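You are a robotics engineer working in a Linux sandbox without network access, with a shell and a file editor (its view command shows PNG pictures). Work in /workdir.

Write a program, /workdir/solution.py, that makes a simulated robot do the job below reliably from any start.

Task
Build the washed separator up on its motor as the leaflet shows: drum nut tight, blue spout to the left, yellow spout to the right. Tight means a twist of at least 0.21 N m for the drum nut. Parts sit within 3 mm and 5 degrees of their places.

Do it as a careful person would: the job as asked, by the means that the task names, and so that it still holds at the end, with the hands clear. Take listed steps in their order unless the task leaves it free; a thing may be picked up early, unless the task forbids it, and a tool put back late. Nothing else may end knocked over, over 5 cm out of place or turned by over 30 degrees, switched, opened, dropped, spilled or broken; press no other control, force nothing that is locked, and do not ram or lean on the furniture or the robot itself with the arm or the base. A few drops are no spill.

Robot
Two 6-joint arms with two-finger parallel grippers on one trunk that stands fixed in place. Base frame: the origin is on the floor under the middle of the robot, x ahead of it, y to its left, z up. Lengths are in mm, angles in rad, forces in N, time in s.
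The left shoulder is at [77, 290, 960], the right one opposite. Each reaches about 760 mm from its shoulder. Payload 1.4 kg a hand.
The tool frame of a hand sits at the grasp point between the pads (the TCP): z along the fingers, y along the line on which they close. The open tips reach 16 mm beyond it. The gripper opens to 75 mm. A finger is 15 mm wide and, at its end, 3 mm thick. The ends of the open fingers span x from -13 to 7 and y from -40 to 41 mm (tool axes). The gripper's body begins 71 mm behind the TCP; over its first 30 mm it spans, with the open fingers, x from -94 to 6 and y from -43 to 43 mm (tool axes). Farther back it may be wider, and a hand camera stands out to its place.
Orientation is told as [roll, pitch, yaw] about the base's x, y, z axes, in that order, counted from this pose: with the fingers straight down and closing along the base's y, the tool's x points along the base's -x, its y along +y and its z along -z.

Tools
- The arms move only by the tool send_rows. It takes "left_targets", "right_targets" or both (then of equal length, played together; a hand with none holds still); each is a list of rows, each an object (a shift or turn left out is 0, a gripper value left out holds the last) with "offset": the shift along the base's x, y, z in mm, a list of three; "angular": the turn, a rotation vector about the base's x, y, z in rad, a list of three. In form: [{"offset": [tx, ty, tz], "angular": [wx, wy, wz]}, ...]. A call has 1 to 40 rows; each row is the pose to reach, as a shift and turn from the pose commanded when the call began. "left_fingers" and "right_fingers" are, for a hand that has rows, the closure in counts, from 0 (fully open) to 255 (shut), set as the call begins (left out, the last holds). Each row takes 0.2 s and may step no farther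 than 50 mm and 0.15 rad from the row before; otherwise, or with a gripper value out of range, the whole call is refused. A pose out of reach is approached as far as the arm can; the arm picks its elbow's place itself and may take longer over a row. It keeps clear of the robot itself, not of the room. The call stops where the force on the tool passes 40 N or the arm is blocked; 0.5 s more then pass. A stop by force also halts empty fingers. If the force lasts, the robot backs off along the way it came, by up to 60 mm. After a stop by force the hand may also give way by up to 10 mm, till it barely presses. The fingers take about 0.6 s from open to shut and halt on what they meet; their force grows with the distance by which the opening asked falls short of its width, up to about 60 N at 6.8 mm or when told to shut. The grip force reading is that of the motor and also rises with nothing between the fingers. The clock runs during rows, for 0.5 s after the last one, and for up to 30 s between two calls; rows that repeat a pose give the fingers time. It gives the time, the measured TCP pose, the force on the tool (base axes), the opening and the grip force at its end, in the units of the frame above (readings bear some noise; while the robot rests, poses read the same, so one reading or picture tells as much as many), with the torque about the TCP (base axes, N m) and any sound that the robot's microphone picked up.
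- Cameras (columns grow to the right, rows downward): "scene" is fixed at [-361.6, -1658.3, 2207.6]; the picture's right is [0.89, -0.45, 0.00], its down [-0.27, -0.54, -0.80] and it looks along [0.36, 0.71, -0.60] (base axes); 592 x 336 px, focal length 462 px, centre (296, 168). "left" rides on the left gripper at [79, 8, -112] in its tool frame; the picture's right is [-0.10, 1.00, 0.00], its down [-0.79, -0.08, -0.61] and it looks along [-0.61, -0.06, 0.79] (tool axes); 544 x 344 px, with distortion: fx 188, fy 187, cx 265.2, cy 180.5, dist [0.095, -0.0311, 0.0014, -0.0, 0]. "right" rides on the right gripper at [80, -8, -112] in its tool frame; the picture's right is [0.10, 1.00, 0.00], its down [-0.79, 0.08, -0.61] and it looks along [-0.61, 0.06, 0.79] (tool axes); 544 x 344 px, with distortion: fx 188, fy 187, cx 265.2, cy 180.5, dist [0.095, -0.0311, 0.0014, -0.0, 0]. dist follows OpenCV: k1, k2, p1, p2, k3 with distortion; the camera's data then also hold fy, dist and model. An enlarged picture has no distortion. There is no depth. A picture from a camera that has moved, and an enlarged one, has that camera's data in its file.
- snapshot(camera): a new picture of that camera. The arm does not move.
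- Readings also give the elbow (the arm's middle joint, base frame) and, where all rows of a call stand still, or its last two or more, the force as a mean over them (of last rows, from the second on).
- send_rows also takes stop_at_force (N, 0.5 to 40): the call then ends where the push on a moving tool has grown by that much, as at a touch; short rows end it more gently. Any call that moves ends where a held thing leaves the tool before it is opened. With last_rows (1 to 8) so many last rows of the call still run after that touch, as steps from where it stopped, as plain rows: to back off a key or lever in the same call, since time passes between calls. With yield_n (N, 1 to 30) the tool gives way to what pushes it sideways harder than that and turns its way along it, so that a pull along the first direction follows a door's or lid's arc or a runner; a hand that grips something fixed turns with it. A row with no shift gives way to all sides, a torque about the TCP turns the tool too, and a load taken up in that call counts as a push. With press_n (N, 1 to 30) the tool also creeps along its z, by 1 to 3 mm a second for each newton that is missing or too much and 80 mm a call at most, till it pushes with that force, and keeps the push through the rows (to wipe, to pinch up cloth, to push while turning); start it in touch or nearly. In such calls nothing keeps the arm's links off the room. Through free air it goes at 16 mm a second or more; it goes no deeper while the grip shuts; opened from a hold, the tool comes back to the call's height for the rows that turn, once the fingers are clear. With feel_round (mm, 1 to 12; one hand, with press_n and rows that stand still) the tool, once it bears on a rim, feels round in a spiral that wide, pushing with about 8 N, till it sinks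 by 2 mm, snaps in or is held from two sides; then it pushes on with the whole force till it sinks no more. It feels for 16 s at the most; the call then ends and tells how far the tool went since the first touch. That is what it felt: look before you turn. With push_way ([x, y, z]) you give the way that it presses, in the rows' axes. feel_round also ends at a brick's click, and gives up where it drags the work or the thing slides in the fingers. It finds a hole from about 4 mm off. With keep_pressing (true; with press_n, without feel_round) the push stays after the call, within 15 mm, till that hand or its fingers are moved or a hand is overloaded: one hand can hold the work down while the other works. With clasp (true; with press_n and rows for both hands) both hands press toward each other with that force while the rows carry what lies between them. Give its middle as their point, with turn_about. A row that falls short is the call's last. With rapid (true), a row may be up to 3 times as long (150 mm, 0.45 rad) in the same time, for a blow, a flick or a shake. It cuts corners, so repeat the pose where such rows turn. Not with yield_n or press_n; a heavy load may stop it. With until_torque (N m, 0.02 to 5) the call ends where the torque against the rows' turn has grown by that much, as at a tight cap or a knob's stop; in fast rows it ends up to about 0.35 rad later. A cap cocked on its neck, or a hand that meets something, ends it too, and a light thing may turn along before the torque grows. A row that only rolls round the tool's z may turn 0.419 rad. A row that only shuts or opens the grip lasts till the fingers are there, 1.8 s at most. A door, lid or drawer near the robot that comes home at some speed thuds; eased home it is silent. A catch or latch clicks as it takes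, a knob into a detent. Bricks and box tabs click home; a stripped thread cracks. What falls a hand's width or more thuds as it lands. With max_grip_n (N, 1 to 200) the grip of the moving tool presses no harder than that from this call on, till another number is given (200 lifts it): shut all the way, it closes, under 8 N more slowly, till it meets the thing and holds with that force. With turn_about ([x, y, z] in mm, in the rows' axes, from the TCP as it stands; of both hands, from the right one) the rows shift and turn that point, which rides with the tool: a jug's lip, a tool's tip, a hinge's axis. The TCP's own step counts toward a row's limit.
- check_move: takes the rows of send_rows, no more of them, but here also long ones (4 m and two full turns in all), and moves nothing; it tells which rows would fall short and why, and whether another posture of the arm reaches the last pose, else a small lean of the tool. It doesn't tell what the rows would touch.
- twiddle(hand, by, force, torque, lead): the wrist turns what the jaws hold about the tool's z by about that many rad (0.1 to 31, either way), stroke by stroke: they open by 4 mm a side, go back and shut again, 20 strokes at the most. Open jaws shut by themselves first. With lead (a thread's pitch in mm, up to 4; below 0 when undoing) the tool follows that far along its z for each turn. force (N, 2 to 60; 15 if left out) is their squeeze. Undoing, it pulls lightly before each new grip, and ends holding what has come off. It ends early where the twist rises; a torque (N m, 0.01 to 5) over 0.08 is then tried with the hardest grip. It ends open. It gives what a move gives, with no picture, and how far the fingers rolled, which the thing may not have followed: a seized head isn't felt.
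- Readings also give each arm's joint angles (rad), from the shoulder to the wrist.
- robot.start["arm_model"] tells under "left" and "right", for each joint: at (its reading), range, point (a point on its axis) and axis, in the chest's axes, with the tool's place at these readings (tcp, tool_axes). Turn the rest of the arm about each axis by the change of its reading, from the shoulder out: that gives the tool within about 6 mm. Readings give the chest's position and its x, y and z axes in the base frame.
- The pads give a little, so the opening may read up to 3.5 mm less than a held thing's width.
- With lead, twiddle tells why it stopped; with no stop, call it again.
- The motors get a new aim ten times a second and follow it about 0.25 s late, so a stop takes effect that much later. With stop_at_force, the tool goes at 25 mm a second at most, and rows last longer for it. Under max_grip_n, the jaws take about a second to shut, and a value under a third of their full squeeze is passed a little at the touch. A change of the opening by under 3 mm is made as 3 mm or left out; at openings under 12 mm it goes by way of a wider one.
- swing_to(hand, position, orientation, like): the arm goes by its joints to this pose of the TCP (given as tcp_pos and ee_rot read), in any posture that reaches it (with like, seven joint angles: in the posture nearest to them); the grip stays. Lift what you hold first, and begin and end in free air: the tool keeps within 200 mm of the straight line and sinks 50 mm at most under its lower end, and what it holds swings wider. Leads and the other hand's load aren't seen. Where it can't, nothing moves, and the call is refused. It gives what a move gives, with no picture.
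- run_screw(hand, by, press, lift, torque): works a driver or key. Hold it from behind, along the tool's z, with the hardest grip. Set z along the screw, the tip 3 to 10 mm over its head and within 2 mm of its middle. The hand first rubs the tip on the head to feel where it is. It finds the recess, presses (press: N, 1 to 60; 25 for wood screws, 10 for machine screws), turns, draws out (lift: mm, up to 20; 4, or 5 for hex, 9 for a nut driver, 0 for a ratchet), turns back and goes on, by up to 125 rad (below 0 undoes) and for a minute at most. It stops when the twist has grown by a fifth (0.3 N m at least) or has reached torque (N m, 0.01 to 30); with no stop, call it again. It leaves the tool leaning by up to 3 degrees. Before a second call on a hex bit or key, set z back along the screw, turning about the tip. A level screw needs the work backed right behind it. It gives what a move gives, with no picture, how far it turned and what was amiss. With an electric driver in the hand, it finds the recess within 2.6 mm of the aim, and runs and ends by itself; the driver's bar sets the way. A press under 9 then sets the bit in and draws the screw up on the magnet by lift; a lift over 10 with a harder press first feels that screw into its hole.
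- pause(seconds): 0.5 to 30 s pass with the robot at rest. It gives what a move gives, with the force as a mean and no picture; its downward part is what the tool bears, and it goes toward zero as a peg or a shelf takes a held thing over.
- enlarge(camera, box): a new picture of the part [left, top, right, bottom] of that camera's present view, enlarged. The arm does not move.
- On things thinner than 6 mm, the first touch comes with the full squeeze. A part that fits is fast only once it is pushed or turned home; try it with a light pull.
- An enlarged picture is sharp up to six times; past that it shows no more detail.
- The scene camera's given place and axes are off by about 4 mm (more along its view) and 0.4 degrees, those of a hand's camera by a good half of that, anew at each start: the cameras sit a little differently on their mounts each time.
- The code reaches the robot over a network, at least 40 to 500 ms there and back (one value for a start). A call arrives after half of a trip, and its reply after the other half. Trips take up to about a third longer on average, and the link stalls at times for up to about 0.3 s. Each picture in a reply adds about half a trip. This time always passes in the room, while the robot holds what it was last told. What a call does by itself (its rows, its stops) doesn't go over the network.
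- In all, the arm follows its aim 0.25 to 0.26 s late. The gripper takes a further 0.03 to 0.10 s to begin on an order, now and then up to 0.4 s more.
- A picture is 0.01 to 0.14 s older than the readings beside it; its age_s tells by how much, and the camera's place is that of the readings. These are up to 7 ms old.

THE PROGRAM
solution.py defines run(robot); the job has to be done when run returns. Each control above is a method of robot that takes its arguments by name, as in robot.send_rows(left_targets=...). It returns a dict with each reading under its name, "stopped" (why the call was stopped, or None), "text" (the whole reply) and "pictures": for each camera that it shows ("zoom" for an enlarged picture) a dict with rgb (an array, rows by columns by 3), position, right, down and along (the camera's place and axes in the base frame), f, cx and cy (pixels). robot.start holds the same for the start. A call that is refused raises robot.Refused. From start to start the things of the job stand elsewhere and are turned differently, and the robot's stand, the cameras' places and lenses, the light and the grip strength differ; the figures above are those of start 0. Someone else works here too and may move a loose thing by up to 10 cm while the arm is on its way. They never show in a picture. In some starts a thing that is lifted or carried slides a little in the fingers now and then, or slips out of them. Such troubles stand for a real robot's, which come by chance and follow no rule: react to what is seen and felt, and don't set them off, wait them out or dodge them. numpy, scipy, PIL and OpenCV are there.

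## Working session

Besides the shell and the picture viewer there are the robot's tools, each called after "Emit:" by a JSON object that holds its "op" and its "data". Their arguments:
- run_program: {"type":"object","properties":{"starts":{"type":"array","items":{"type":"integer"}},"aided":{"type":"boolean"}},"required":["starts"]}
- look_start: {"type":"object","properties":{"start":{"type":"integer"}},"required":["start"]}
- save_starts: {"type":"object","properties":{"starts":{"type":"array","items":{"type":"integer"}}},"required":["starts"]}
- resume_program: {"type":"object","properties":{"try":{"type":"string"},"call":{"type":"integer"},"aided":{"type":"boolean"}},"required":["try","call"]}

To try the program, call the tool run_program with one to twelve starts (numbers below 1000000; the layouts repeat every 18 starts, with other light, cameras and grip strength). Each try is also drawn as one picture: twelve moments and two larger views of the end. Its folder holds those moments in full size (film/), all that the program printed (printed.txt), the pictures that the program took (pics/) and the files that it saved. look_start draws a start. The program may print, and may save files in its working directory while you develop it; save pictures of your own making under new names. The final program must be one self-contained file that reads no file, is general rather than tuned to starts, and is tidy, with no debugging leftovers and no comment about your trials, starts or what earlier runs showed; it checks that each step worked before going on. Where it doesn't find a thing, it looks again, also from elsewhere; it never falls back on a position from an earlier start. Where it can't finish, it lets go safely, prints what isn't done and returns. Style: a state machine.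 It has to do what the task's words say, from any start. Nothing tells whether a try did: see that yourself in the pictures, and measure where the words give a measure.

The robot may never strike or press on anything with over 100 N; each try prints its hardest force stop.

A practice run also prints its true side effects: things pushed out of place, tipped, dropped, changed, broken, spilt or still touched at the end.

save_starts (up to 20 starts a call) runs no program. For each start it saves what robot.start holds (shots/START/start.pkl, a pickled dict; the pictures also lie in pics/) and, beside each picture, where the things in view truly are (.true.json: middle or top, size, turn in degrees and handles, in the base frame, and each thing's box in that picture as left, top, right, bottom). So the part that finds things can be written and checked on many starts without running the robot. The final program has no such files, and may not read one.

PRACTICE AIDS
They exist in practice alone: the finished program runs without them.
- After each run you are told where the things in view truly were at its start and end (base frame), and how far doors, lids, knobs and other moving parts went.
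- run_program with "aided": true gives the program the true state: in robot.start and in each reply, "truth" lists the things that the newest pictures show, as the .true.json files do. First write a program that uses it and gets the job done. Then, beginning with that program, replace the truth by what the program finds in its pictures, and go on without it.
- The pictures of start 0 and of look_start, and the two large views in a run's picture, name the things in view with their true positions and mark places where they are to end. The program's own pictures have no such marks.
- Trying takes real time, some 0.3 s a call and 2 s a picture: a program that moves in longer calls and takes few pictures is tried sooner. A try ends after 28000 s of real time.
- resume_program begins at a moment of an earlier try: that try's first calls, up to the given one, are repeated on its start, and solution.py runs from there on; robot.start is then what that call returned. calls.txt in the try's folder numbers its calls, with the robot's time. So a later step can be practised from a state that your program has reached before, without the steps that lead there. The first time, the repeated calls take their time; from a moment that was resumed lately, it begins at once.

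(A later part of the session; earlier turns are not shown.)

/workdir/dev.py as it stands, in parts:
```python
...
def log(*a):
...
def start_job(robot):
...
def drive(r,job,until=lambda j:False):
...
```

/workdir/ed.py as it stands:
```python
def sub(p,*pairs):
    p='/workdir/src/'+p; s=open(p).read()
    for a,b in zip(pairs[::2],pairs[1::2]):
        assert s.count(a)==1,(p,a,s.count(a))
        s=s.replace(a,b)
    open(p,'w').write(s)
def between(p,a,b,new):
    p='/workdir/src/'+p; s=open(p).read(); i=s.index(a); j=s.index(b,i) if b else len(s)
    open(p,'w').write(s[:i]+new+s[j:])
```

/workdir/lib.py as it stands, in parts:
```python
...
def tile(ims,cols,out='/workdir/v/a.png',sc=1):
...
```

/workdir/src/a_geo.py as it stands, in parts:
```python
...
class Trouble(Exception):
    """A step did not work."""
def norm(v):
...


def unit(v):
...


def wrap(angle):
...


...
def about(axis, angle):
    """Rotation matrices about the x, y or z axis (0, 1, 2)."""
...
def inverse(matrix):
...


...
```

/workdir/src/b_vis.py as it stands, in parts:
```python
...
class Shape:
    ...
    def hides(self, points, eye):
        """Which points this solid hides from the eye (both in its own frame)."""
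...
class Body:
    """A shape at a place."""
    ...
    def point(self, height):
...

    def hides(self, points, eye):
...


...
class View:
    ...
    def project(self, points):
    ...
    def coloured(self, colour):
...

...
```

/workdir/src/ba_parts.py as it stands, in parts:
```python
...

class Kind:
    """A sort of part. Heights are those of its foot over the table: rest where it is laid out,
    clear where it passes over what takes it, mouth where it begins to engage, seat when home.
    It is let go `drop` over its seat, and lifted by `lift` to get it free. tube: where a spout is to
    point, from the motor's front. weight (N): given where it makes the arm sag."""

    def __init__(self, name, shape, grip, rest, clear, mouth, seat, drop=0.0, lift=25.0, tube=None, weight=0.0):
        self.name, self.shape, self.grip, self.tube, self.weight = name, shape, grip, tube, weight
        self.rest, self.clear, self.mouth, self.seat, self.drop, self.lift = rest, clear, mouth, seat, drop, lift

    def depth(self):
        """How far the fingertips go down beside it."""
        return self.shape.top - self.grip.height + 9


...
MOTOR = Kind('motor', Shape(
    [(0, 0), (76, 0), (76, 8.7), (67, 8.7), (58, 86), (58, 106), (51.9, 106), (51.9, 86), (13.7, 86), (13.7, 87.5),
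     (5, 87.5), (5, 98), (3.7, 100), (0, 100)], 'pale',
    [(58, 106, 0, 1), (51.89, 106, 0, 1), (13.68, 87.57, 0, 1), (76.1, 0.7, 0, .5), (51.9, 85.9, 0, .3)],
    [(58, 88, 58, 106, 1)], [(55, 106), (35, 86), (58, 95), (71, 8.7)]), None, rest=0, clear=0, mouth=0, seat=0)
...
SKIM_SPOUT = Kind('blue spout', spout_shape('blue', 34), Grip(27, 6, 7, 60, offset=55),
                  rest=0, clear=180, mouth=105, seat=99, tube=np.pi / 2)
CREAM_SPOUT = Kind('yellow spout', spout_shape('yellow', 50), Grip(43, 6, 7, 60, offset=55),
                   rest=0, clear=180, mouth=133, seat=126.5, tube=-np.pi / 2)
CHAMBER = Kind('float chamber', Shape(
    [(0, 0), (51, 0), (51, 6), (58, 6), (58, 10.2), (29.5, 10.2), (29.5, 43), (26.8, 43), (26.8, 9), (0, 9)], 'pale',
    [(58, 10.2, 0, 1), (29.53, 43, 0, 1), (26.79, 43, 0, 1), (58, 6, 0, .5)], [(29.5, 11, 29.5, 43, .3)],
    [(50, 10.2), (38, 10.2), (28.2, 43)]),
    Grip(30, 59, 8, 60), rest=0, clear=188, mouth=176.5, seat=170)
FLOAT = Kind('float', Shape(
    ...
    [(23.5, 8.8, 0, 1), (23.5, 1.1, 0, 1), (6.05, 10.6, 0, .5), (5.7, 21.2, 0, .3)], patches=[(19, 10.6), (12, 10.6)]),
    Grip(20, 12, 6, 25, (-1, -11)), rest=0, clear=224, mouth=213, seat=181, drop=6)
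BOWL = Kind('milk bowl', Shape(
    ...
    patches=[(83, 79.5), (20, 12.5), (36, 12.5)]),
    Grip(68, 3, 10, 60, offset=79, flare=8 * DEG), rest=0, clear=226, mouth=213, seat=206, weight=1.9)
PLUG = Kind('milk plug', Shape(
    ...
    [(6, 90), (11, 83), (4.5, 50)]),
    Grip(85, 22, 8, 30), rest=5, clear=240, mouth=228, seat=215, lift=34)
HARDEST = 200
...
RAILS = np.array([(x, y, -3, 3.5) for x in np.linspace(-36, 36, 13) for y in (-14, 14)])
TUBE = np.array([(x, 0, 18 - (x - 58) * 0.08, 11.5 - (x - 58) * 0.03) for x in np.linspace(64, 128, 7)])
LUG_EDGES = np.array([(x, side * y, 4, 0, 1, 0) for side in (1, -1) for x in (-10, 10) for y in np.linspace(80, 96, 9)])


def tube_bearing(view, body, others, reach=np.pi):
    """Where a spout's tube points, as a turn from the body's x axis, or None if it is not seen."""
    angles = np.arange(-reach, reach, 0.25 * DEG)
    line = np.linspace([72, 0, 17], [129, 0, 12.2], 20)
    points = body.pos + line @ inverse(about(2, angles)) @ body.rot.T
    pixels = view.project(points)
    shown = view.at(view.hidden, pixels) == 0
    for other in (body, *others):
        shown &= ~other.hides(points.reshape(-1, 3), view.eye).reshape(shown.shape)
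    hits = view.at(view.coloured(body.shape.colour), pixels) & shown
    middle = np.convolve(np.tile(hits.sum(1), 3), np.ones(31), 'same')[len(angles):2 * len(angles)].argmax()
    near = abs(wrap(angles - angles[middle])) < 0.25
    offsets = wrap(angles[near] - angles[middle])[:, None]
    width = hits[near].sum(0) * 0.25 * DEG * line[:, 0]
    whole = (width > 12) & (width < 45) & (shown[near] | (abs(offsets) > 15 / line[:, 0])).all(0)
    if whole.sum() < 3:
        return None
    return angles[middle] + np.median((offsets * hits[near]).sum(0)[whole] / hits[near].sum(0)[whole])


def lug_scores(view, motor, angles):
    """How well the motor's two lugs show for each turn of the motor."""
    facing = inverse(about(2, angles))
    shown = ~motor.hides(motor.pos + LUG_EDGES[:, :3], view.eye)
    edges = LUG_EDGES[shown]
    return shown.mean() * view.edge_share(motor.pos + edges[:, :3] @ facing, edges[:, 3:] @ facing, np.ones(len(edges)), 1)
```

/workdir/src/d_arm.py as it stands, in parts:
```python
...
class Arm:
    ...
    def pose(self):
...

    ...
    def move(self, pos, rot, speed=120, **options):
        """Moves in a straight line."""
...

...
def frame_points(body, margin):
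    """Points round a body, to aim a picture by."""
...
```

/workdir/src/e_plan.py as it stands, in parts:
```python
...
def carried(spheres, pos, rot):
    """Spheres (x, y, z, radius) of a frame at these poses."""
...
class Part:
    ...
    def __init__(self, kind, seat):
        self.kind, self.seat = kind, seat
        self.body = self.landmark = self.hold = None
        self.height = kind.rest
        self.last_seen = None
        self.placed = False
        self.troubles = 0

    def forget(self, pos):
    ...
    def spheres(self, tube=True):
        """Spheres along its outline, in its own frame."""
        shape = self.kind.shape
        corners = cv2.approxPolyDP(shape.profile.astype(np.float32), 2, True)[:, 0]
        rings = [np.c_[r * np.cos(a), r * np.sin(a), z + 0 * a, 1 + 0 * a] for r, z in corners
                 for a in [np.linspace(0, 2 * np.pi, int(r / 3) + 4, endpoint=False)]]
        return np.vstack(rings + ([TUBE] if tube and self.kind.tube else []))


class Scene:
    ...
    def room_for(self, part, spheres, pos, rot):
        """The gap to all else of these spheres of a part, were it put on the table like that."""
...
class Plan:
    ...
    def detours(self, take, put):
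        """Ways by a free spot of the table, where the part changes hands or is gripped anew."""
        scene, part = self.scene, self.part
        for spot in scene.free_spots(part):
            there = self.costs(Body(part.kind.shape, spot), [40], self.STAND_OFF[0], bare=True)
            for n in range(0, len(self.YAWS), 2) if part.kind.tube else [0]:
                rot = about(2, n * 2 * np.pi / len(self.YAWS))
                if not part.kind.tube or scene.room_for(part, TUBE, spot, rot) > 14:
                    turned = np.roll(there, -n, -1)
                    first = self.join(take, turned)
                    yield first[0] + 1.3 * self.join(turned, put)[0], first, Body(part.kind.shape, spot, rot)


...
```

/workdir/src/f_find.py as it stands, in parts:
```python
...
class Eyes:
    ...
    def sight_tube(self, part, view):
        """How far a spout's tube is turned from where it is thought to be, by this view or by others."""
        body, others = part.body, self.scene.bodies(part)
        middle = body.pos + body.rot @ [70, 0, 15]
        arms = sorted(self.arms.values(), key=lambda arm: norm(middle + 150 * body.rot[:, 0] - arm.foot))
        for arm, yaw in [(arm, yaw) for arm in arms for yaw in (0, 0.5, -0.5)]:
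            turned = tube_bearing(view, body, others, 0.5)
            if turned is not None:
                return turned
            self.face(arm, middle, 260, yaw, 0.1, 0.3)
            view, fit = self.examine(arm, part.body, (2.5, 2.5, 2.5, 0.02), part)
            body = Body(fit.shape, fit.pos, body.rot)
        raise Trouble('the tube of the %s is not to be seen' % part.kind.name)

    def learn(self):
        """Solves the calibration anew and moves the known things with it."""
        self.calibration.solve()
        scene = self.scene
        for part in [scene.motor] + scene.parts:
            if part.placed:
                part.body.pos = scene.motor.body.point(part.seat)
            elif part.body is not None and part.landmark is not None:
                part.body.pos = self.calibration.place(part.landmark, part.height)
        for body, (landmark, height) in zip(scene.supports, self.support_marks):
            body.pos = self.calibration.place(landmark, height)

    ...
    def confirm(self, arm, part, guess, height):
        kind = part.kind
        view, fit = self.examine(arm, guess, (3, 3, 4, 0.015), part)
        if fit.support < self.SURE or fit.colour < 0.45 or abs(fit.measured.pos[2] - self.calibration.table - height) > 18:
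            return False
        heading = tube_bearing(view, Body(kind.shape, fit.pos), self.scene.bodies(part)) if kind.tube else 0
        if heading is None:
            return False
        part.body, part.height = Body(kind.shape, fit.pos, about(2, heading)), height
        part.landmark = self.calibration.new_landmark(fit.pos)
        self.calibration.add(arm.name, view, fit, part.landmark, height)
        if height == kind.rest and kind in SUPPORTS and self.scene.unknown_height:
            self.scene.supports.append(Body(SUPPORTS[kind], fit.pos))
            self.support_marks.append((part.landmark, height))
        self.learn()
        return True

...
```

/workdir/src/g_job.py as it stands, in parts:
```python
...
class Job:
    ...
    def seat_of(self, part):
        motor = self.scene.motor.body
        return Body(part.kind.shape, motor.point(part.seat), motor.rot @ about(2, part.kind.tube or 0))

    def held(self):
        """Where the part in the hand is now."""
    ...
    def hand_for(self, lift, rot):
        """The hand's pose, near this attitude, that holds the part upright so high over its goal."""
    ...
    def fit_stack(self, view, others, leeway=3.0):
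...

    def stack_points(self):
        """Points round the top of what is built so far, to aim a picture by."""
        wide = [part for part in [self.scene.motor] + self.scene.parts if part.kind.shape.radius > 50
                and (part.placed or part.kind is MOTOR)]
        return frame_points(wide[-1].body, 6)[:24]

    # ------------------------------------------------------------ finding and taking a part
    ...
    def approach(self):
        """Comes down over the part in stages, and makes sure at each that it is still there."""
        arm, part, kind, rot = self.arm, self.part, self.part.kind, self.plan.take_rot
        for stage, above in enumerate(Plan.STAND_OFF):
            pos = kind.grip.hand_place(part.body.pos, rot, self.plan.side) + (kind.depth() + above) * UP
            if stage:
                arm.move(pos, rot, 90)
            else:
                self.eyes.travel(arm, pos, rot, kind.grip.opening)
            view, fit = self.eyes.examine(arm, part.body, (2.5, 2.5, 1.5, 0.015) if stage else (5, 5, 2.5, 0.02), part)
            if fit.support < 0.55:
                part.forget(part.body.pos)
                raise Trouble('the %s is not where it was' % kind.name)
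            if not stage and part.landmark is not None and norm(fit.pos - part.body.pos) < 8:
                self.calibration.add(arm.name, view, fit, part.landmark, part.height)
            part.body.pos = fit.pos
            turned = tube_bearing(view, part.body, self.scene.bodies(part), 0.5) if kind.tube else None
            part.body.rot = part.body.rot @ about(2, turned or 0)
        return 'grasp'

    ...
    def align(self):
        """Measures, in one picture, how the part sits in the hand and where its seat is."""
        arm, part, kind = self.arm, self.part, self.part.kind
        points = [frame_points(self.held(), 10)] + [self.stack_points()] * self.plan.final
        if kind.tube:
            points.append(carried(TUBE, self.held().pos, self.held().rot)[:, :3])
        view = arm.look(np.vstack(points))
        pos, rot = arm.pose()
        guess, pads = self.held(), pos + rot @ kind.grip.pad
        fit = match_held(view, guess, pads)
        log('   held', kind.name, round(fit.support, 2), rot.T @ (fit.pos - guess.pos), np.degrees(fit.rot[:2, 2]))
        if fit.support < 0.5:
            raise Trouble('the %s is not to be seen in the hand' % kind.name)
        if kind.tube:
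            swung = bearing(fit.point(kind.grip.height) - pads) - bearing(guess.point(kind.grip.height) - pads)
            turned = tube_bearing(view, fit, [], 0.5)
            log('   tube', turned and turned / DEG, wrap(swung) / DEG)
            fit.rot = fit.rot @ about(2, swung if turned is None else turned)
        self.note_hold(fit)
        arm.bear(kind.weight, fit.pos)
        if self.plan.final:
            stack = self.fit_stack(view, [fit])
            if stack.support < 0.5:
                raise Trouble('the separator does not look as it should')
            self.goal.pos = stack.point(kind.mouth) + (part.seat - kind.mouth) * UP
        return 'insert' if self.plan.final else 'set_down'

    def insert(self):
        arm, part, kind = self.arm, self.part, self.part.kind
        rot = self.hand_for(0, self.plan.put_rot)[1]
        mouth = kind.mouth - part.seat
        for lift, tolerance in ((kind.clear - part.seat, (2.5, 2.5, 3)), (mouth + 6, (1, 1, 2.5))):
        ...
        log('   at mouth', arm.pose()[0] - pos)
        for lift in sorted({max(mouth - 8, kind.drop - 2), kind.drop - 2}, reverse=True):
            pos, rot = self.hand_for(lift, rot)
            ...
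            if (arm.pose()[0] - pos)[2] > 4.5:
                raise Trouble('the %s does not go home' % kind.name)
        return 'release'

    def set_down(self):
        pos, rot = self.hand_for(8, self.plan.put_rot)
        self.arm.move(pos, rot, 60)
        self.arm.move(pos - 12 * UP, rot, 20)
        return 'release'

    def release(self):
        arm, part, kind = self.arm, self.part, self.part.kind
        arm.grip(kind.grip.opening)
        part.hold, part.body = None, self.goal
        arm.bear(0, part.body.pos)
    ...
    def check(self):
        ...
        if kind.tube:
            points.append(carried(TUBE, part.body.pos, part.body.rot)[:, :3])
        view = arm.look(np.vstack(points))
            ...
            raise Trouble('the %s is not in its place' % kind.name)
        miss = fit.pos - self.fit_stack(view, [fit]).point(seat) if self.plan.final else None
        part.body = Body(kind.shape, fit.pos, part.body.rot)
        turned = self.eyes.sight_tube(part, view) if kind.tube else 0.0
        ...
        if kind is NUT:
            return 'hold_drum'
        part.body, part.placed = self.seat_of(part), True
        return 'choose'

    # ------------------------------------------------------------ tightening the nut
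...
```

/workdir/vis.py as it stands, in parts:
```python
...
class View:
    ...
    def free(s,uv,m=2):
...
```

```bash
cd /workdir && python3 - <<'E'
exec(open('ed.py').read())
sub('ba_parts.py','''class Kind:''','''class Tube:
    """A spout's tube, which lies along its ring's x axis and is to point this way from the motor's front."""

    def __init__(self, heading, root_height, tip_height):
        self.heading = heading
        self.spheres = np.linspace([64, 0, root_height, 11.5], [128, 0, tip_height, 9.5], 7)
        self.line = np.linspace(self.spheres[1, :3], self.spheres[-1, :3], 20)

    def turn_in(self, view, ring, others, reach=np.pi):
        """Where the view shows it to point, as a turn from the ring's x axis, or None if it is not seen."""
        angles, radii = np.arange(-reach, reach, 0.25 * DEG), self.line[:, 0]
        points = ring.pos + self.line @ inverse(about(2, angles)) @ ring.rot.T
        pixels = view.project(points)
        shown = view.at(view.hidden, pixels) == 0
        for other in (ring, *others):
            shown &= ~other.hides(points.reshape(-1, 3), view.eye).reshape(shown.shape)
        hits = view.at(view.coloured(ring.shape.colour), pixels) & shown
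        middle = np.convolve(np.tile(hits.sum(1), 3), np.ones(31), 'same')[len(angles):2 * len(angles)].argmax()
        near = abs(wrap(angles - angles[middle])) < 0.25
        offsets = wrap(angles[near] - angles[middle])[:, None]
        width = hits[near].sum(0) * 0.25 * DEG * radii
        whole = (width > 12) & (width < 45) & (shown[near] | (abs(offsets) > 15 / radii)).all(0)
        if whole.sum() < 3:
            return None
        return angles[middle] + np.median((offsets * hits[near]).sum(0)[whole] / hits[near].sum(0)[whole])


class Kind:''','''    It is let go `drop` over its seat, and lifted by `lift` to get it free. tube: where a spout is to
    point, from the motor's front. weight (N): given where it makes the arm sag."""

    def __init__(self, name, shape, grip, rest, clear, mouth, seat, drop=0.0, lift=25.0, tube=None, weight=0.0):
        self.name, self.shape, self.grip, self.tube, self.weight = name, shape, grip, tube, weight
''','''    It is let go `drop` over its seat, and lifted by `lift` to get it free. play: how far it can lie off
    the middle of the ring that bears it. weight (N): given where it makes the arm sag."""

    def __init__(self, name, shape, grip, rest, clear, mouth, seat, drop=0.0, lift=25.0, tube=None, play=0.0, weight=0.0):
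        self.name, self.shape, self.grip, self.tube, self.play, self.weight = name, shape, grip, tube, play, weight
''',"seat=99, tube=np.pi / 2)","seat=99, tube=Tube(np.pi / 2, 18.2, 12.4), play=1.2)","seat=126.5, tube=-np.pi / 2)","seat=126.5, tube=Tube(-np.pi / 2, 24.7, 11.8), play=1.2)",
"mouth=176.5, seat=170)","mouth=176.5, seat=170, play=1.2)","seat=181, drop=6)","seat=181, drop=6, play=2.5)","mouth=213, seat=206, weight=1.9","mouth=213, seat=205, play=1.2, weight=1.9",
"mouth=228, seat=215","mouth=227, seat=210, drop=2","(26.8, 9), (0, 9)]","(26.8, 11), (0, 11)]",
"TUBE = np.array([(x, 0, 18 - (x - 58) * 0.08, 11.5 - (x - 58) * 0.03) for x in np.linspace(64, 128, 7)])\n","")
between('ba_parts.py','def tube_bearing(','def lug_scores','')
sub('e_plan.py',"([TUBE] if tube","([self.kind.tube.spheres] if tube","carried(TUBE, part.body.pos","carried(part.kind.tube.spheres, part.body.pos","room_for(part, TUBE, spot","room_for(part, part.kind.tube.spheres, spot",
"        self.placed = False\n","        self.placed = False\n        self.off_axis = np.zeros(3)\n")
sub('f_find.py',"tube_bearing(view, body, others, 0.5)","part.kind.tube.turn_in(view, body, others, 0.5)","tube_bearing(view, Body(kind.shape","kind.tube.turn_in(view, Body(kind.shape",
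"scene.motor.body.point(part.seat)","scene.motor.body.point(part.seat) + part.off_axis")
sub('g_job.py',"motor.point(part.seat), motor.rot @ about(2, part.kind.tube or 0))","motor.point(part.seat) + part.off_axis,\n                    motor.rot @ about(2, part.kind.tube.heading if part.kind.tube else 0))",
"tube_bearing(view, part.body, self","kind.tube.turn_in(view, part.body, self","tube_bearing(view, fit, []","kind.tube.turn_in(view, fit, []",
"carried(TUBE, self.held().pos","carried(kind.tube.spheres, self.held().pos","carried(TUBE, part.body.pos","carried(kind.tube.spheres, part.body.pos",
'''    def stack_points(self):
        """Points round the top of what is built so far, to aim a picture by."""
        wide = [part for part in [self.scene.motor] + self.scene.parts if part.kind.shape.radius > 50
                and (part.placed or part.kind is MOTOR)]
        return frame_points(wide[-1].body, 6)[:24]
''','''    def bearer(self):
        """The topmost of the wide rings that are built so far."""
        return ([self.scene.motor] + [part for part in self.scene.parts if part.placed and part.kind.shape.radius > 50])[-1]

    def stack_points(self):
        return frame_points(self.bearer().body, 6)[:24]
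''',"stack.point(kind.mouth) + (part.seat - kind.mouth) * UP","stack.point(kind.mouth) + (part.seat - kind.mouth) * UP + self.bearer().off_axis",
'''                raise Trouble('the %s does not go home' % kind.name)
        return 'release'
''','''                raise Trouble('the %s does not go home' % kind.name)
        return 'centre' if kind.play and norm(self.bearer().off_axis) > 0.7 else 'release'

    def centre(self):
        """Shifts the part within its play toward the motor's axis, so that the rings' play does not add up."""
        kind = self.part.kind
        pos, rot = self.hand_for(kind.drop - 2, self.plan.put_rot)
        pos -= (1.6 if kind.shape.radius > 50 else 0.6) * self.bearer().off_axis
        self.arm.move(pos + 4 * UP, rot, 15)
        self.arm.move(pos, rot, 15)
        log('   centred', self.bearer().off_axis, self.arm.pose()[0] - pos)
        return 'release'
''',"        miss = fit.pos - self.fit_stack(view, [fit]).point(seat) if self.plan.final else None\n","        miss = fit.pos - self.fit_stack(view, [fit]).point(seat) - self.bearer().off_axis if self.plan.final else None\n",
'''            return 'hold_drum'
        part.body, part.placed = self.seat_of(part), True
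''','''            return 'hold_drum'
        part.off_axis = self.bearer().off_axis + unit(miss * FLAT) * min(norm(miss * FLAT), kind.play)
        part.body, part.placed = self.seat_of(part), True
''',"for lift in sorted({max(mouth - 8, kind.drop - 2), kind.drop - 2}, reverse=True):","for lift in ([mouth - 8] if mouth > kind.drop + 10 else []) + [kind.drop - 2]:")
E
cat > solution.py <<'E'
exec(open('/workdir/dev.py').read())
def run(robot):
    r,job=start_job(robot); drive(r,job)
E
python3 -c "exec(open('/workdir/lib.py').read())"; nproc; free -m
```

```text
2
               total        used        free      shared  buff/cache   available
Mem:            3984         391        3426          13         399        3593
Swap:              0           0           0
```

Emit:
{"op": "run_program", "data": {"starts": [0,1,2,3,5,8], "aided": true}}

```text
start 0: the program ran to its end; ended at 1484 s after 943 calls; force stops 0; side effects: none; picture: runs/030_start0/film.png
truly, at the start (base frame, mm): drum base middle [345.0, 120.0, 771.0], turned -114.0 degrees; rubber ring middle [607.0, -364.0, 752.0], turned -89.0 degrees; cone disc middle [513.0, -102.0, 758.0], turned -89.0 degrees; cone disc middle [515.0, -190.0, 758.0], turned -89.0 degrees; cone disc middle [517.0, -278.0, 758.0], turned -89.0 degrees; cone disc middle [519.0, -366.0, 758.0], turned -89.0 degrees; cone disc middle [601.0, -100.0, 758.0], turned -89.0 degrees; cone disc middle [603.0, -188.0, 758.0], turned -89.0 degrees; dividing disc middle [605.0, -276.0, 763.0], turned -89.0 degrees; drum cover middle [339.0, -24.0, 754.0], turned -107.0 degrees; skim milk spout middle [423.0, 337.0, 747.0], turned 89.0 degrees; cream spout middle [741.0, 218.0, 755.0], turned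 1.0 degrees; float chamber middle [344.0, 565.0, 751.0], turned 143.0 degrees; float middle [409.0, -380.0, 741.0], turned 45.0 degrees; milk bowl middle [618.0, 567.0, 769.0], turned 147.0 degrees; milk plug middle [399.0, -225.0, 780.0], turned -78.0 degrees
truly, at the end (base frame, mm): float chamber middle [545.0, 99.0, 922.0], turned 76.0 degrees; milk bowl middle [618.0, 567.0, 769.0], turned 147.0 degrees; milk plug middle [399.0, -225.0, 780.0], turned -78.0 degrees; plug stand middle [399.0, -225.0, 742.0], turned -78.0 degrees
Trouble in state insert: the cone disc does not go home
Trouble in state insert: the cone disc does not go home
Trouble in state insert: the cone disc does not go home
Trouble in state insert: the cone disc does not go home
Trouble in state insert: the drum cover does not go home
Trouble in state check: the float is not in its place
Trouble in state search: the float is not to be seen
Trouble in state search: the float is not to be seen
Trouble in state search: the float is not to be seen
Trouble in state search: the float is not to be seen
Trouble in state search: the float is not to be seen
Traceback (most recent call last):
  File "<string>", line 72, in drive
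  File "/workdir/src/g_job.py", line 25, in step
    self.state = getattr(self, self.state)()
                 ~~~~~~~~~~~~~~~~~~~~~~~~~^^
  File "/workdir/src/g_job.py", line 406, in give_up
    step()
    ~~~~^^
  File "/workdir/src/g_job.py", line 415, in withdraw
    self.eyes.rest(arm)
    ~~~~~~~~~~~~~~^^^^^
  File "/workdir/src/f_find.py", line 59, in rest
    self.go(arm, arm.joints(pos, rot))
    ~~~~~~~^^^^^^^^^^^^^^^^^^^^^^^^^^^
  File "/workdir/src/f_find.py", line 32, in go
    stopped = arm.follow(path, opening=opening if early else None)
  File "/workdir/src/d_arm.py", line 84, in follow
    stopped = self.send(path + path[-1:], **options)
  File "/workdir/src/d_arm.py", line 46, in send
    reply = self.robot.send_rows(**options)
  File "<string>", line 14, in call
<run_path>.Overtime
ended in give_up float 943 calls

start 1: the program ran to its end; ended at 1103 s after 716 calls; force stops 0; side effects: none; picture: runs/030_start1/film.png
truly, at the start (base frame, mm): drum base middle [398.0, 138.0, 771.0], turned 57.0 degrees; rubber ring middle [555.0, -309.0, 752.0], turned -97.0 degrees; cone disc middle [500.0, -36.0, 758.0], turned -97.0 degrees; cone disc middle [489.0, -123.0, 758.0], turned -97.0 degrees; cone disc middle [478.0, -211.0, 758.0], turned -97.0 degrees; cone disc middle [467.0, -298.0, 758.0], turned -97.0 degrees; cone disc middle [587.0, -47.0, 758.0], turned -97.0 degrees; cone disc middle [576.0, -134.0, 758.0], turned -97.0 degrees; dividing disc middle [565.0, -222.0, 763.0], turned -97.0 degrees; drum cover middle [358.0, 9.0, 754.0], turned -84.0 degrees; skim milk spout middle [348.0, 346.0, 747.0], turned 90.0 degrees; cream spout middle [713.0, 226.0, 755.0], turned 20.0 degrees; float chamber middle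 [413.0, 589.0, 751.0], turned -86.0 degrees; float middle [306.0, -112.0, 741.0], turned -142.0 degrees; milk bowl middle [609.0, 441.0, 769.0], turned 14.0 degrees; milk plug middle [355.0, -266.0, 780.0], turned -112.0 degrees
truly, at the end (base frame, mm): drum base middle [545.0, 99.0, 858.0], turned 55.0 degrees; rubber ring middle [545.0, 100.0, 837.0], turned -59.0 degrees; cone disc middle [545.0, 100.0, 854.0], turned -83.0 degrees; cone disc middle [545.0, 100.0, 857.0], turned -91.0 degrees; cone disc middle [545.0, 100.0, 851.0], turned -61.0 degrees; cone disc middle [545.0, 99.0, 860.0], turned -69.0 degrees; cone disc middle [544.0, 100.0, 845.0], turned -91.0 degrees; cone disc middle [545.0, 100.0, 848.0], turned -68.0 degrees; dividing disc middle [545.0, 100.0, 868.0], turned -71.0 degrees; drum cover middle [546.0, 99.0, 863.0], turned -60.0 degrees; skim milk spout middle [544.0, 139.0, 846.0], turned 92.0 degrees; cream spout middle [547.0, 62.0, 882.0], turned -87.0 degrees; float middle [543.0, 103.0, 922.0], turned -107.0 degrees; milk bowl middle [544.0, 103.0, 974.0], turned -58.0 degrees; milk plug middle [544.0, 103.0, 985.0], turned -75.0 degrees; drum nut middle [545.0, 99.0, 893.0], turned 4.0 degrees
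Trouble in state turn_nut: the drum nut is not to be seen on the drum
The separator is built.
ended in None milk plug 716 calls

start 2: the program ran to its end; ended at 1446 s after 779 calls; force stops 0; side effects: none; picture: runs/030_start2/film.png
truly, at the start (base frame, mm): drum base middle [380.0, 136.0, 771.0], turned 129.0 degrees; rubber ring middle [570.0, -333.0, 752.0], turned -95.0 degrees; cone disc middle [507.0, -62.0, 758.0], turned -95.0 degrees; cone disc middle [499.0, -149.0, 758.0], turned -95.0 degrees; cone disc middle [491.0, -237.0, 758.0], turned -95.0 degrees; cone disc middle [482.0, -324.0, 758.0], turned -95.0 degrees; cone disc middle [595.0, -70.0, 758.0], turned -95.0 degrees; cone disc middle [587.0, -158.0, 758.0], turned -95.0 degrees; dividing disc middle [578.0, -245.0, 763.0], turned -95.0 degrees; drum cover middle [348.0, -143.0, 754.0], turned -6.0 degrees; skim milk spout middle [408.0, 331.0, 747.0], turned 98.0 degrees; cream spout middle [687.0, 234.0, 755.0], turned -10.0 degrees; float chamber middle [477.0, 550.0, 751.0], turned 146.0 degrees; float middle [395.0, -411.0, 741.0], turned 101.0 degrees; milk bowl middle [662.0, 429.0, 769.0], turned 3.0 degrees; milk plug middle [326.0, -285.0, 780.0], turned -66.0 degrees
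truly, at the end (base frame, mm): skim milk spout middle [546.0, 137.0, 846.0], turned 89.0 degrees; cream spout middle [544.0, 58.0, 882.0], turned -91.0 degrees; float chamber middle [544.0, 97.0, 922.0], turned 94.0 degrees; float middle [544.0, 96.0, 922.0], turned 113.0 degrees; milk bowl middle [662.0, 429.0, 769.0], turned 3.0 degrees; milk plug middle [326.0, -285.0, 780.0], turned -66.0 degrees; plug stand middle [326.0, -285.0, 742.0], turned -66.0 degrees; drying board middle [538.0, -197.0, 750.0], turned -95.0 degrees
Trouble in state insert: the cone disc does not go home
Trouble in state insert: the cone disc does not go home
Trouble in state insert: the cone disc does not go home
Trouble in state insert: the cone disc does not go home
Trouble in state insert: the cone disc does not go home
Trouble in state insert: the cone disc does not go home
Trouble in state insert: the cone disc does not go home
Trouble in state carry: row 17 steps farther than a row can; nothing moved
Trouble in state check: the float is not in its place
Trouble in state search: the float is not to be seen
Traceback (most recent call last):
  File "<string>", line 72, in drive
  File "/workdir/src/g_job.py", line 25, in step
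    self.state = getattr(self, self.state)()
                 ~~~~~~~~~~~~~~~~~~~~~~~~~^^
  File "/workdir/src/g_job.py", line 99, in search
    self.eyes.search(self.part)
    ~~~~~~~~~~~~~~~~^^^^^^^^^^^
  File "/workdir/src/f_find.py", line 222, in search
    self.sweep([part], heights)
    ~~~~~~~~~~^^^^^^^^^^^^^^^^^
  File "/workdir/src/f_find.py", line 210, in sweep
    self.recognise(self.arms[hand], self.overlook(self.arms[hand], post), parts, heights)
    ~~~~~~~~~~~~~~^^^^^^^^^^^^^^^^^^^^^^^^^^^^^^^^^^^^^^^^^^^^^^^^^^^^^^^^^^^^^^^^^^^^^^^
  File "/workdir/src/f_find.py", line 182, in recognise
    if self.confirm(arm, missing[0], Body(kind.shape, rough.pos), height):
       ~~~~~~~~~~~~^^^^^^^^^^^^^^^^^^^^^^^^^^^^^^^^^^^^^^^^^^^^^^^^^^^^^^
  File "/workdir/src/f_find.py", line 189, in confirm
    view, fit = self.examine(arm, guess, (3, 3, 4, 0.015), part)
                ~~~~~~~~~~~~^^^^^^^^^^^^^^^^^^^^^^^^^^^^^^^^^^^^
  File "/workdir/src/f_find.py", line 84, in examine
    view = arm.look(points)
  File "<string>", line 35, in look2
  File "/workdir/src/d_arm.py", line 145, in look
    picture = enlarge(self.robot, self.name, pixels, self.lens['rgb'].shape)
  File "/workdir/src/d_arm.py", line 205, in enlarge
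    return robot.enlarge(camera=camera, box=box)['pictures']['zoom']
           ~~~~~~~~~~~~~^^^^^^^^^^^^^^^^^^^^^^^^
  File "<string>", line 14, in call
<run_path>.Overtime
ended in search float 778 calls

start 3: the program ran to its end; ended at 1000 s after 555 calls; force stops 0; side effects: none; picture: runs/030_start3/film.png
truly, at the start (base frame, mm): drum base middle [431.0, 150.0, 771.0], turned 164.0 degrees; rubber ring middle [590.0, -349.0, 752.0], turned -81.0 degrees; cone disc middle [463.0, -101.0, 758.0], turned -81.0 degrees; cone disc middle [477.0, -188.0, 758.0], turned -81.0 degrees; cone disc middle [490.0, -275.0, 758.0], turned -81.0 degrees; cone disc middle [503.0, -362.0, 758.0], turned -81.0 degrees; cone disc middle [550.0, -88.0, 758.0], turned -81.0 degrees; cone disc middle [564.0, -175.0, 758.0], turned -81.0 degrees; dividing disc middle [577.0, -262.0, 763.0], turned -81.0 degrees; drum cover middle [380.0, 34.0, 754.0], turned -64.0 degrees; skim milk spout middle [462.0, 285.0, 747.0], turned -2.0 degrees; cream spout middle [690.0, 302.0, 755.0], turned 4.0 degrees; float chamber middle [371.0, 526.0, 751.0], turned -49.0 degrees; float middle [332.0, -364.0, 741.0], turned 146.0 degrees; milk bowl middle [688.0, 488.0, 769.0], turned 105.0 degrees; milk plug middle [347.0, -245.0, 780.0], turned -94.0 degrees
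truly, at the end (base frame, mm): drum base middle [545.0, 100.0, 858.0], turned 156.0 degrees; rubber ring middle [545.0, 99.0, 837.0], turned -41.0 degrees; drum cover middle [544.0, 100.0, 863.0], turned -56.0 degrees; skim milk spout middle [462.0, 285.0, 747.0], turned -2.0 degrees; cream spout middle [690.0, 302.0, 755.0], turned 4.0 degrees; float chamber middle [371.0, 526.0, 751.0], turned -49.0 degrees; float middle [332.0, -364.0, 741.0], turned 146.0 degrees; milk bowl middle [688.0, 488.0, 769.0], turned 105.0 degrees; milk plug middle [347.0, -245.0, 780.0], turned -94.0 degrees; drum nut middle [545.0, 100.0, 893.0], turned 155.0 degrees; plug stand middle [347.0, -245.0, 742.0], turned -94.0 degrees; drying board middle [527.0, -225.0, 750.0], turned -81.0 degrees
Trouble in state insert: the cone disc does not go home
Trouble in state insert: the dividing disc does not go home
Trouble in state insert: the dividing disc does not go home
Trouble in state turn_nut: the drum nut is not to be seen on the drum
Trouble in state turn_nut: the drum nut is not to be seen on the drum
Trouble in state hold_drum: the drum nut is not to be seen on the drum
Trouble in state hold_drum: the drum nut is not to be seen on the drum
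Trouble in state hold_drum: the drum does not look as it should
Trouble in state hold_drum: the drum does not look as it should
Not done: drum nut, blue spout, yellow spout, float chamber, float, milk bowl, milk plug.
ended in None drum nut 555 calls

start 5: the program ran to its end; ended at 452 s after 325 calls; force stops 0; side effects: none; picture: runs/030_start5/film.png
truly, at the start (base frame, mm): drum base middle [331.0, 241.0, 771.0], turned -1.0 degrees; rubber ring middle [521.0, -214.0, 752.0], turned -92.0 degrees; cone disc middle [444.0, 53.0, 758.0], turned -92.0 degrees; cone disc middle [441.0, -35.0, 758.0], turned -92.0 degrees; cone disc middle [437.0, -123.0, 758.0], turned -92.0 degrees; cone disc middle [433.0, -211.0, 758.0], turned -92.0 degrees; cone disc middle [532.0, 49.0, 758.0], turned -92.0 degrees; cone disc middle [528.0, -38.0, 758.0], turned -92.0 degrees; dividing disc middle [525.0, -126.0, 763.0], turned -92.0 degrees; drum cover middle [208.0, 65.0, 754.0], turned -139.0 degrees; skim milk spout middle [313.0, 405.0, 747.0], turned 91.0 degrees; cream spout middle [504.0, 386.0, 755.0], turned -179.0 degrees; float chamber middle [317.0, 591.0, 751.0], turned 105.0 degrees; float middle [326.0, 25.0, 741.0], turned 101.0 degrees; milk bowl middle [565.0, 612.0, 769.0], turned -164.0 degrees; milk plug middle [339.0, -207.0, 780.0], turned -70.0 degrees
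truly, at the end (base frame, mm): drum base middle [445.0, 199.0, 858.0], turned -1.0 degrees; rubber ring middle [444.0, 199.0, 837.0], turned -53.0 degrees; cone disc middle [445.0, 200.0, 857.0], turned -78.0 degrees; cone disc middle [444.0, 200.0, 860.0], turned -63.0 degrees; cone disc middle [445.0, 200.0, 851.0], turned -63.0 degrees; cone disc middle [445.0, 200.0, 854.0], turned -40.0 degrees; cone disc middle [445.0, 200.0, 845.0], turned -85.0 degrees; cone disc middle [445.0, 200.0, 848.0], turned -70.0 degrees; dividing disc middle [445.0, 200.0, 868.0], turned -71.0 degrees; drum cover middle [208.0, 65.0, 754.0], turned -139.0 degrees; skim milk spout middle [313.0, 405.0, 747.0], turned 91.0 degrees; cream spout middle [504.0, 386.0, 755.0], turned -179.0 degrees; float chamber middle [317.0, 591.0, 751.0], turned 105.0 degrees; float middle [326.0, 25.0, 741.0], turned 101.0 degrees; milk bowl middle [565.0, 612.0, 769.0], turned -164.0 degrees; milk plug middle [339.0, -207.0, 780.0], turned -70.0 degrees
Trouble in state grasp: the drum cover is not in the hand
Trouble in state grasp: the drum cover is not in the hand
Trouble in state grasp: the drum cover is not in the hand
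Trouble in state grasp: the drum cover is not in the hand
Trouble in state grasp: the drum cover is not in the hand
Trouble in state grasp: the drum cover is not in the hand
Not done: drum cover, drum nut, blue spout, yellow spout, float chamber, float, milk bowl, milk plug.
ended in None drum cover 325 calls

start 8: the program ran to its end; ended at 188 s after 121 calls; force stops 0; side effects: none; picture: runs/030_start8/film.png
truly, at the start (base frame, mm): drum base middle [366.0, 181.0, 771.0], turned 87.0 degrees; rubber ring middle [557.0, -294.0, 752.0], turned -92.0 degrees; cone disc middle [477.0, -27.0, 758.0], turned -92.0 degrees; cone disc middle [475.0, -115.0, 758.0], turned -92.0 degrees; cone disc middle [472.0, -203.0, 758.0], turned -92.0 degrees; cone disc middle [469.0, -291.0, 758.0], turned -92.0 degrees; cone disc middle [565.0, -30.0, 758.0], turned -92.0 degrees; cone disc middle [563.0, -118.0, 758.0], turned -92.0 degrees; dividing disc middle [560.0, -206.0, 763.0], turned -92.0 degrees; drum cover middle [362.0, 68.0, 754.0], turned -97.0 degrees; skim milk spout middle [384.0, 355.0, 747.0], turned 99.0 degrees; cream spout middle [582.0, 280.0, 755.0], turned 178.0 degrees; float chamber middle [427.0, 547.0, 751.0], turned -104.0 degrees; float middle [318.0, -317.0, 741.0], turned -157.0 degrees; milk bowl middle [645.0, 484.0, 769.0], turned 55.0 degrees; milk plug middle [354.0, -191.0, 780.0], turned -85.0 degrees
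truly, at the end (base frame, mm): drum base middle [544.0, 150.0, 858.0], turned 95.0 degrees; rubber ring middle [393.0, 182.0, 732.0], turned -57.0 degrees; cone disc middle [477.0, -27.0, 758.0], turned -92.0 degrees; cone disc middle [475.0, -115.0, 758.0], turned -92.0 degrees; cone disc middle [472.0, -203.0, 758.0], turned -92.0 degrees; cone disc middle [469.0, -291.0, 758.0], turned -92.0 degrees; cone disc middle [565.0, -30.0, 758.0], turned -92.0 degrees; cone disc middle [563.0, -118.0, 758.0], turned -92.0 degrees; dividing disc middle [560.0, -206.0, 763.0], turned -92.0 degrees; drum cover middle [362.0, 68.0, 754.0], turned -97.0 degrees; skim milk spout middle [384.0, 355.0, 747.0], turned 99.0 degrees; cream spout middle [582.0, 280.0, 755.0], turned 178.0 degrees; float chamber middle [427.0, 547.0, 751.0], turned -104.0 degrees; float middle [318.0, -317.0, 741.0], turned -157.0 degrees; milk bowl middle [645.0, 484.0, 769.0], turned 55.0 degrees; milk plug middle [354.0, -191.0, 780.0], turned -85.0 degrees
Trouble in state insert: a pose is out of reach
Trouble in state carry: a pose is out of reach
Trouble in state carry: a pose is out of reach
Trouble in state carry: a pose is out of reach
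Trouble in state carry: a pose is out of reach
Trouble in state carry: a pose is out of reach
Not done: rubber ring, cone disc, cone disc, cone disc, cone disc, cone disc, cone disc, dividing disc, drum cover, drum nut, blue spout, yellow spout, float chamber, float, milk bowl, milk plug.
ended in None rubber ring 121 calls
```

```bash
cd /workdir; wc -l src/*.py; cat dev.py; cat lg.sh; cat rs.py; ls runs | tail -20
```

```text
   159 src/a_geo.py
   380 src/b_vis.py
   149 src/ba_parts.py
   119 src/c_cal.py
   228 src/d_arm.py
   323 src/e_plan.py
   251 src/f_find.py
   420 src/g_job.py
  2029 total
# development harness: logs calls, fits and states of a try
exec(open('/workdir/lib.py').read())
import traceback,shutil
T0=time.time(); LIMIT=3000
class Overtime(Exception): pass
LOG=None; VIEWS=[]; R=None
def log(*a):
    print(f'[{R.n} {R.t:.0f}s]',*a,file=LOG,flush=True)
class Spy:
    def __init__(s,robot,n=0): s.r=robot; s.n=n; s.t=0; s.start=robot.start; s.Refused=robot.Refused; s.truth=robot.start.get('truth'); s.seen={}
    def __getattr__(s,name):
        f=getattr(s.r,name)
        def call(**k):
            if time.time()-T0>LIMIT: raise Overtime()
            r=f(**k); s.n+=1; s.t=r.get('time',s.t)
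            if r.get('truth'): s.truth=r['truth']
            if name not in('snapshot','enlarge'):
                h='left' if 'left_targets' in k or k.get('hand')=='left' else 'right'
                g='left' if h=='right' else 'right'
                o={a:b for a,b in k.items() if 'targets' not in a}
                extra=[l for l in r['text'].split('\n') if not l.startswith(('time','left','right','chest'))]
                log('   ',name,h[0],len(k.get(h+'_targets',[])),o or '','->',r[h+'_tcp_pos'],'F',r[h+'_contact_force'],'M',r[h+'_moment'],'open',r[h+'_opening'],r[h+'_gripper_force'],('| O',r[g+'_tcp_pos'],r[g+'_contact_force'],r[g+'_moment']) if r[g+'_gripper_force']>5 else '',('STOP '+r['stopped']) if r['stopped'] else '',' '.join(extra)[:300] if not s.truth else ' '.join(e for e in extra if 'truth' not in e[:8])[:300])
            return r
        return call
def flush():
    if VIEWS:
        n,v,fits=VIEWS.pop()
        im=draw(v,[f for f,_,_,_ in fits][-4:],others=(),label=f'{n} '+' '.join(f'{sname(f.shape)} {f.support:.2f}' for f,_,_,_ in fits[-3:]))
        cv2.imwrite(f'v/{n:04d}.jpg',im,[1,88]); dump((v,fits),f'v/{n:04d}.pkl')
def setup(robot,n=0):
    global LOG,R
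    LOG=open('log.txt','w'); R=Spy(robot,n); os.makedirs('v',exist_ok=True); os.makedirs('s',exist_ok=True)
    look,mt=Arm.look,sol.match
    def look2(self,points=None):
        flush(); v=look(self,points); VIEWS.append((R.n,v,[])); return v
    def match2(view,guess,leeway,others=()):
        f=mt(view,guess,leeway,others)
        if VIEWS and VIEWS[-1][1] is view: VIEWS[-1][2].append((f,Body(guess.shape,guess.pos,guess.rot),leeway,[Body(o.shape,o.pos,o.rot) for o in others]))
        log('  fit',sname(f.shape) if isinstance(f.shape,Shape) else 'STACK',f'sup {f.support:.2f} col {f.colour:.2f} n {f.count:.0f} at',f.pos.round(1),'d',(f.pos-guess.pos).round(1),'tilt',np.degrees(f.rot[:2,2]).round(1),'sd',np.sqrt(np.diag(f.covariance))[:3].round(2))
        return f
    Arm.look=look2; sol.match=match2; sol.log=log
    return R
NAMES={'blue spout':'skim milk spout','yellow spout':'cream spout'}
def true_foot(T,kind,near):
    c=[t for t in T if t['name']==NAMES.get(kind.name,kind.name)]
    if not c: return None,None
    t=min(c,key=lambda t:norm(np.array(t['centre'][:2])-near[:2])); p=np.array(t['centre'][:2]+[t['foot_top_z'][0]])
    if kind.tube: p=p-39.2*np.array([np.cos(t['yaw']*DEG),np.sin(t['yaw']*DEG),0])
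    return p,t
def truth_line(job):
    p=job.part
    if p is None or not R.truth or p.kind is MOTOR: return ''
    near=job.held().pos if p.hold else (p.body.pos if p.body is not None else job.scene.motor.body.pos)
    c=[t for t in R.truth if t['name']==NAMES.get(p.kind.name,p.kind.name)]
    if not c: return ''
    t=min(c,key=lambda t:norm(np.array(t['centre'])-near-UP*(p.kind.shape.top/2+2)))
    return f"believed {near.round(1)} true {t['centre']} z{t['foot_top_z']} tilt {t['tilt']} yaw {t['yaw']}"
def start_job(robot):
    if robot.start.get('time',1)>0:
        import json; st=os.getcwd().split('_start')[-1].split('_')[0]; f=json.load(open('/workdir/resume.json'))[st]
        r=setup(robot,int(os.path.basename(f)[:4])); job=undump(f,r); log('resumed',f)
        for p,q in zip(job.scene.parts,Scene(None,None).parts):
            p.seat=q.seat
            for k,v in q.__dict__.items(): p.__dict__.setdefault(k,v)
    else:
        r=setup(robot); job=Job(r)
    return r,job
def drive(r,job,until=lambda j:False):
    try:
        while job.state and not until(job):
            log('==',job.state,job.part.kind.name if job.part else '',truth_line(job))
            was=job.state; job.step()
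            if was=='choose' and job.state=='approach':
                pl=job.plan; f=lambda r:(round(bearing(r[:,1])/DEG-90),round(lean(r)/DEG))
                log('plan',job.part.kind.name,pl.arm.name,pl.side,f(pl.take_rot),f(pl.put_rot),round(pl.cost,1),'' if pl.final else f'VIA {pl.goal.pos}')
            mv=job.eyes.motor_views; job.eyes.motor_views=[]
            dump(job,f's/{r.n:04d}_{job.state}_{job.part.kind.name.split()[-1] if job.part else 0}.pkl',r); job.eyes.motor_views=mv
    except Exception: traceback.print_exc(file=sys.stdout)
    flush(); print('ended in',job.state,job.part.kind.name if job.part else '',r.n,'calls')
#!/bin/bash
# lg.sh run from to
awk -v a=${2:-0} -v b=${3:-99999} '{n=substr($1,2)+0} n>=a&&n<=b' runs/$1/log.txt | sed 's/send_rows //; s/    */ /g; s/, /,/g; s/_fingers//; s/  */ /g' | cut -c1-${W:-190}
# python3 rs.py 011_start4 0123 [state]: choose the pickle for a resume
import sys,json,glob,os
d=json.load(open('/workdir/resume.json')) if os.path.exists('/workdir/resume.json') else {}
f=sorted(glob.glob(f'/workdir/runs/{sys.argv[1]}/s/{int(sys.argv[2]):04d}_{sys.argv[3] if len(sys.argv)>3 else ""}*'),key=os.path.getmtime)[0]
d[sys.argv[1].split('_start')[-1].split('_')[0]]=f; json.dump(d,open('/workdir/resume.json','w')); print(f)
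016_start4
017_start4
018_start4
019_start4
020_start4
021_start4
022_start4
023_start4
024_start4
025_start4
026_start4
027_start4
028_start4
029_start4
030_start0
030_start1
030_start2
030_start3
030_start5
030_start8
```

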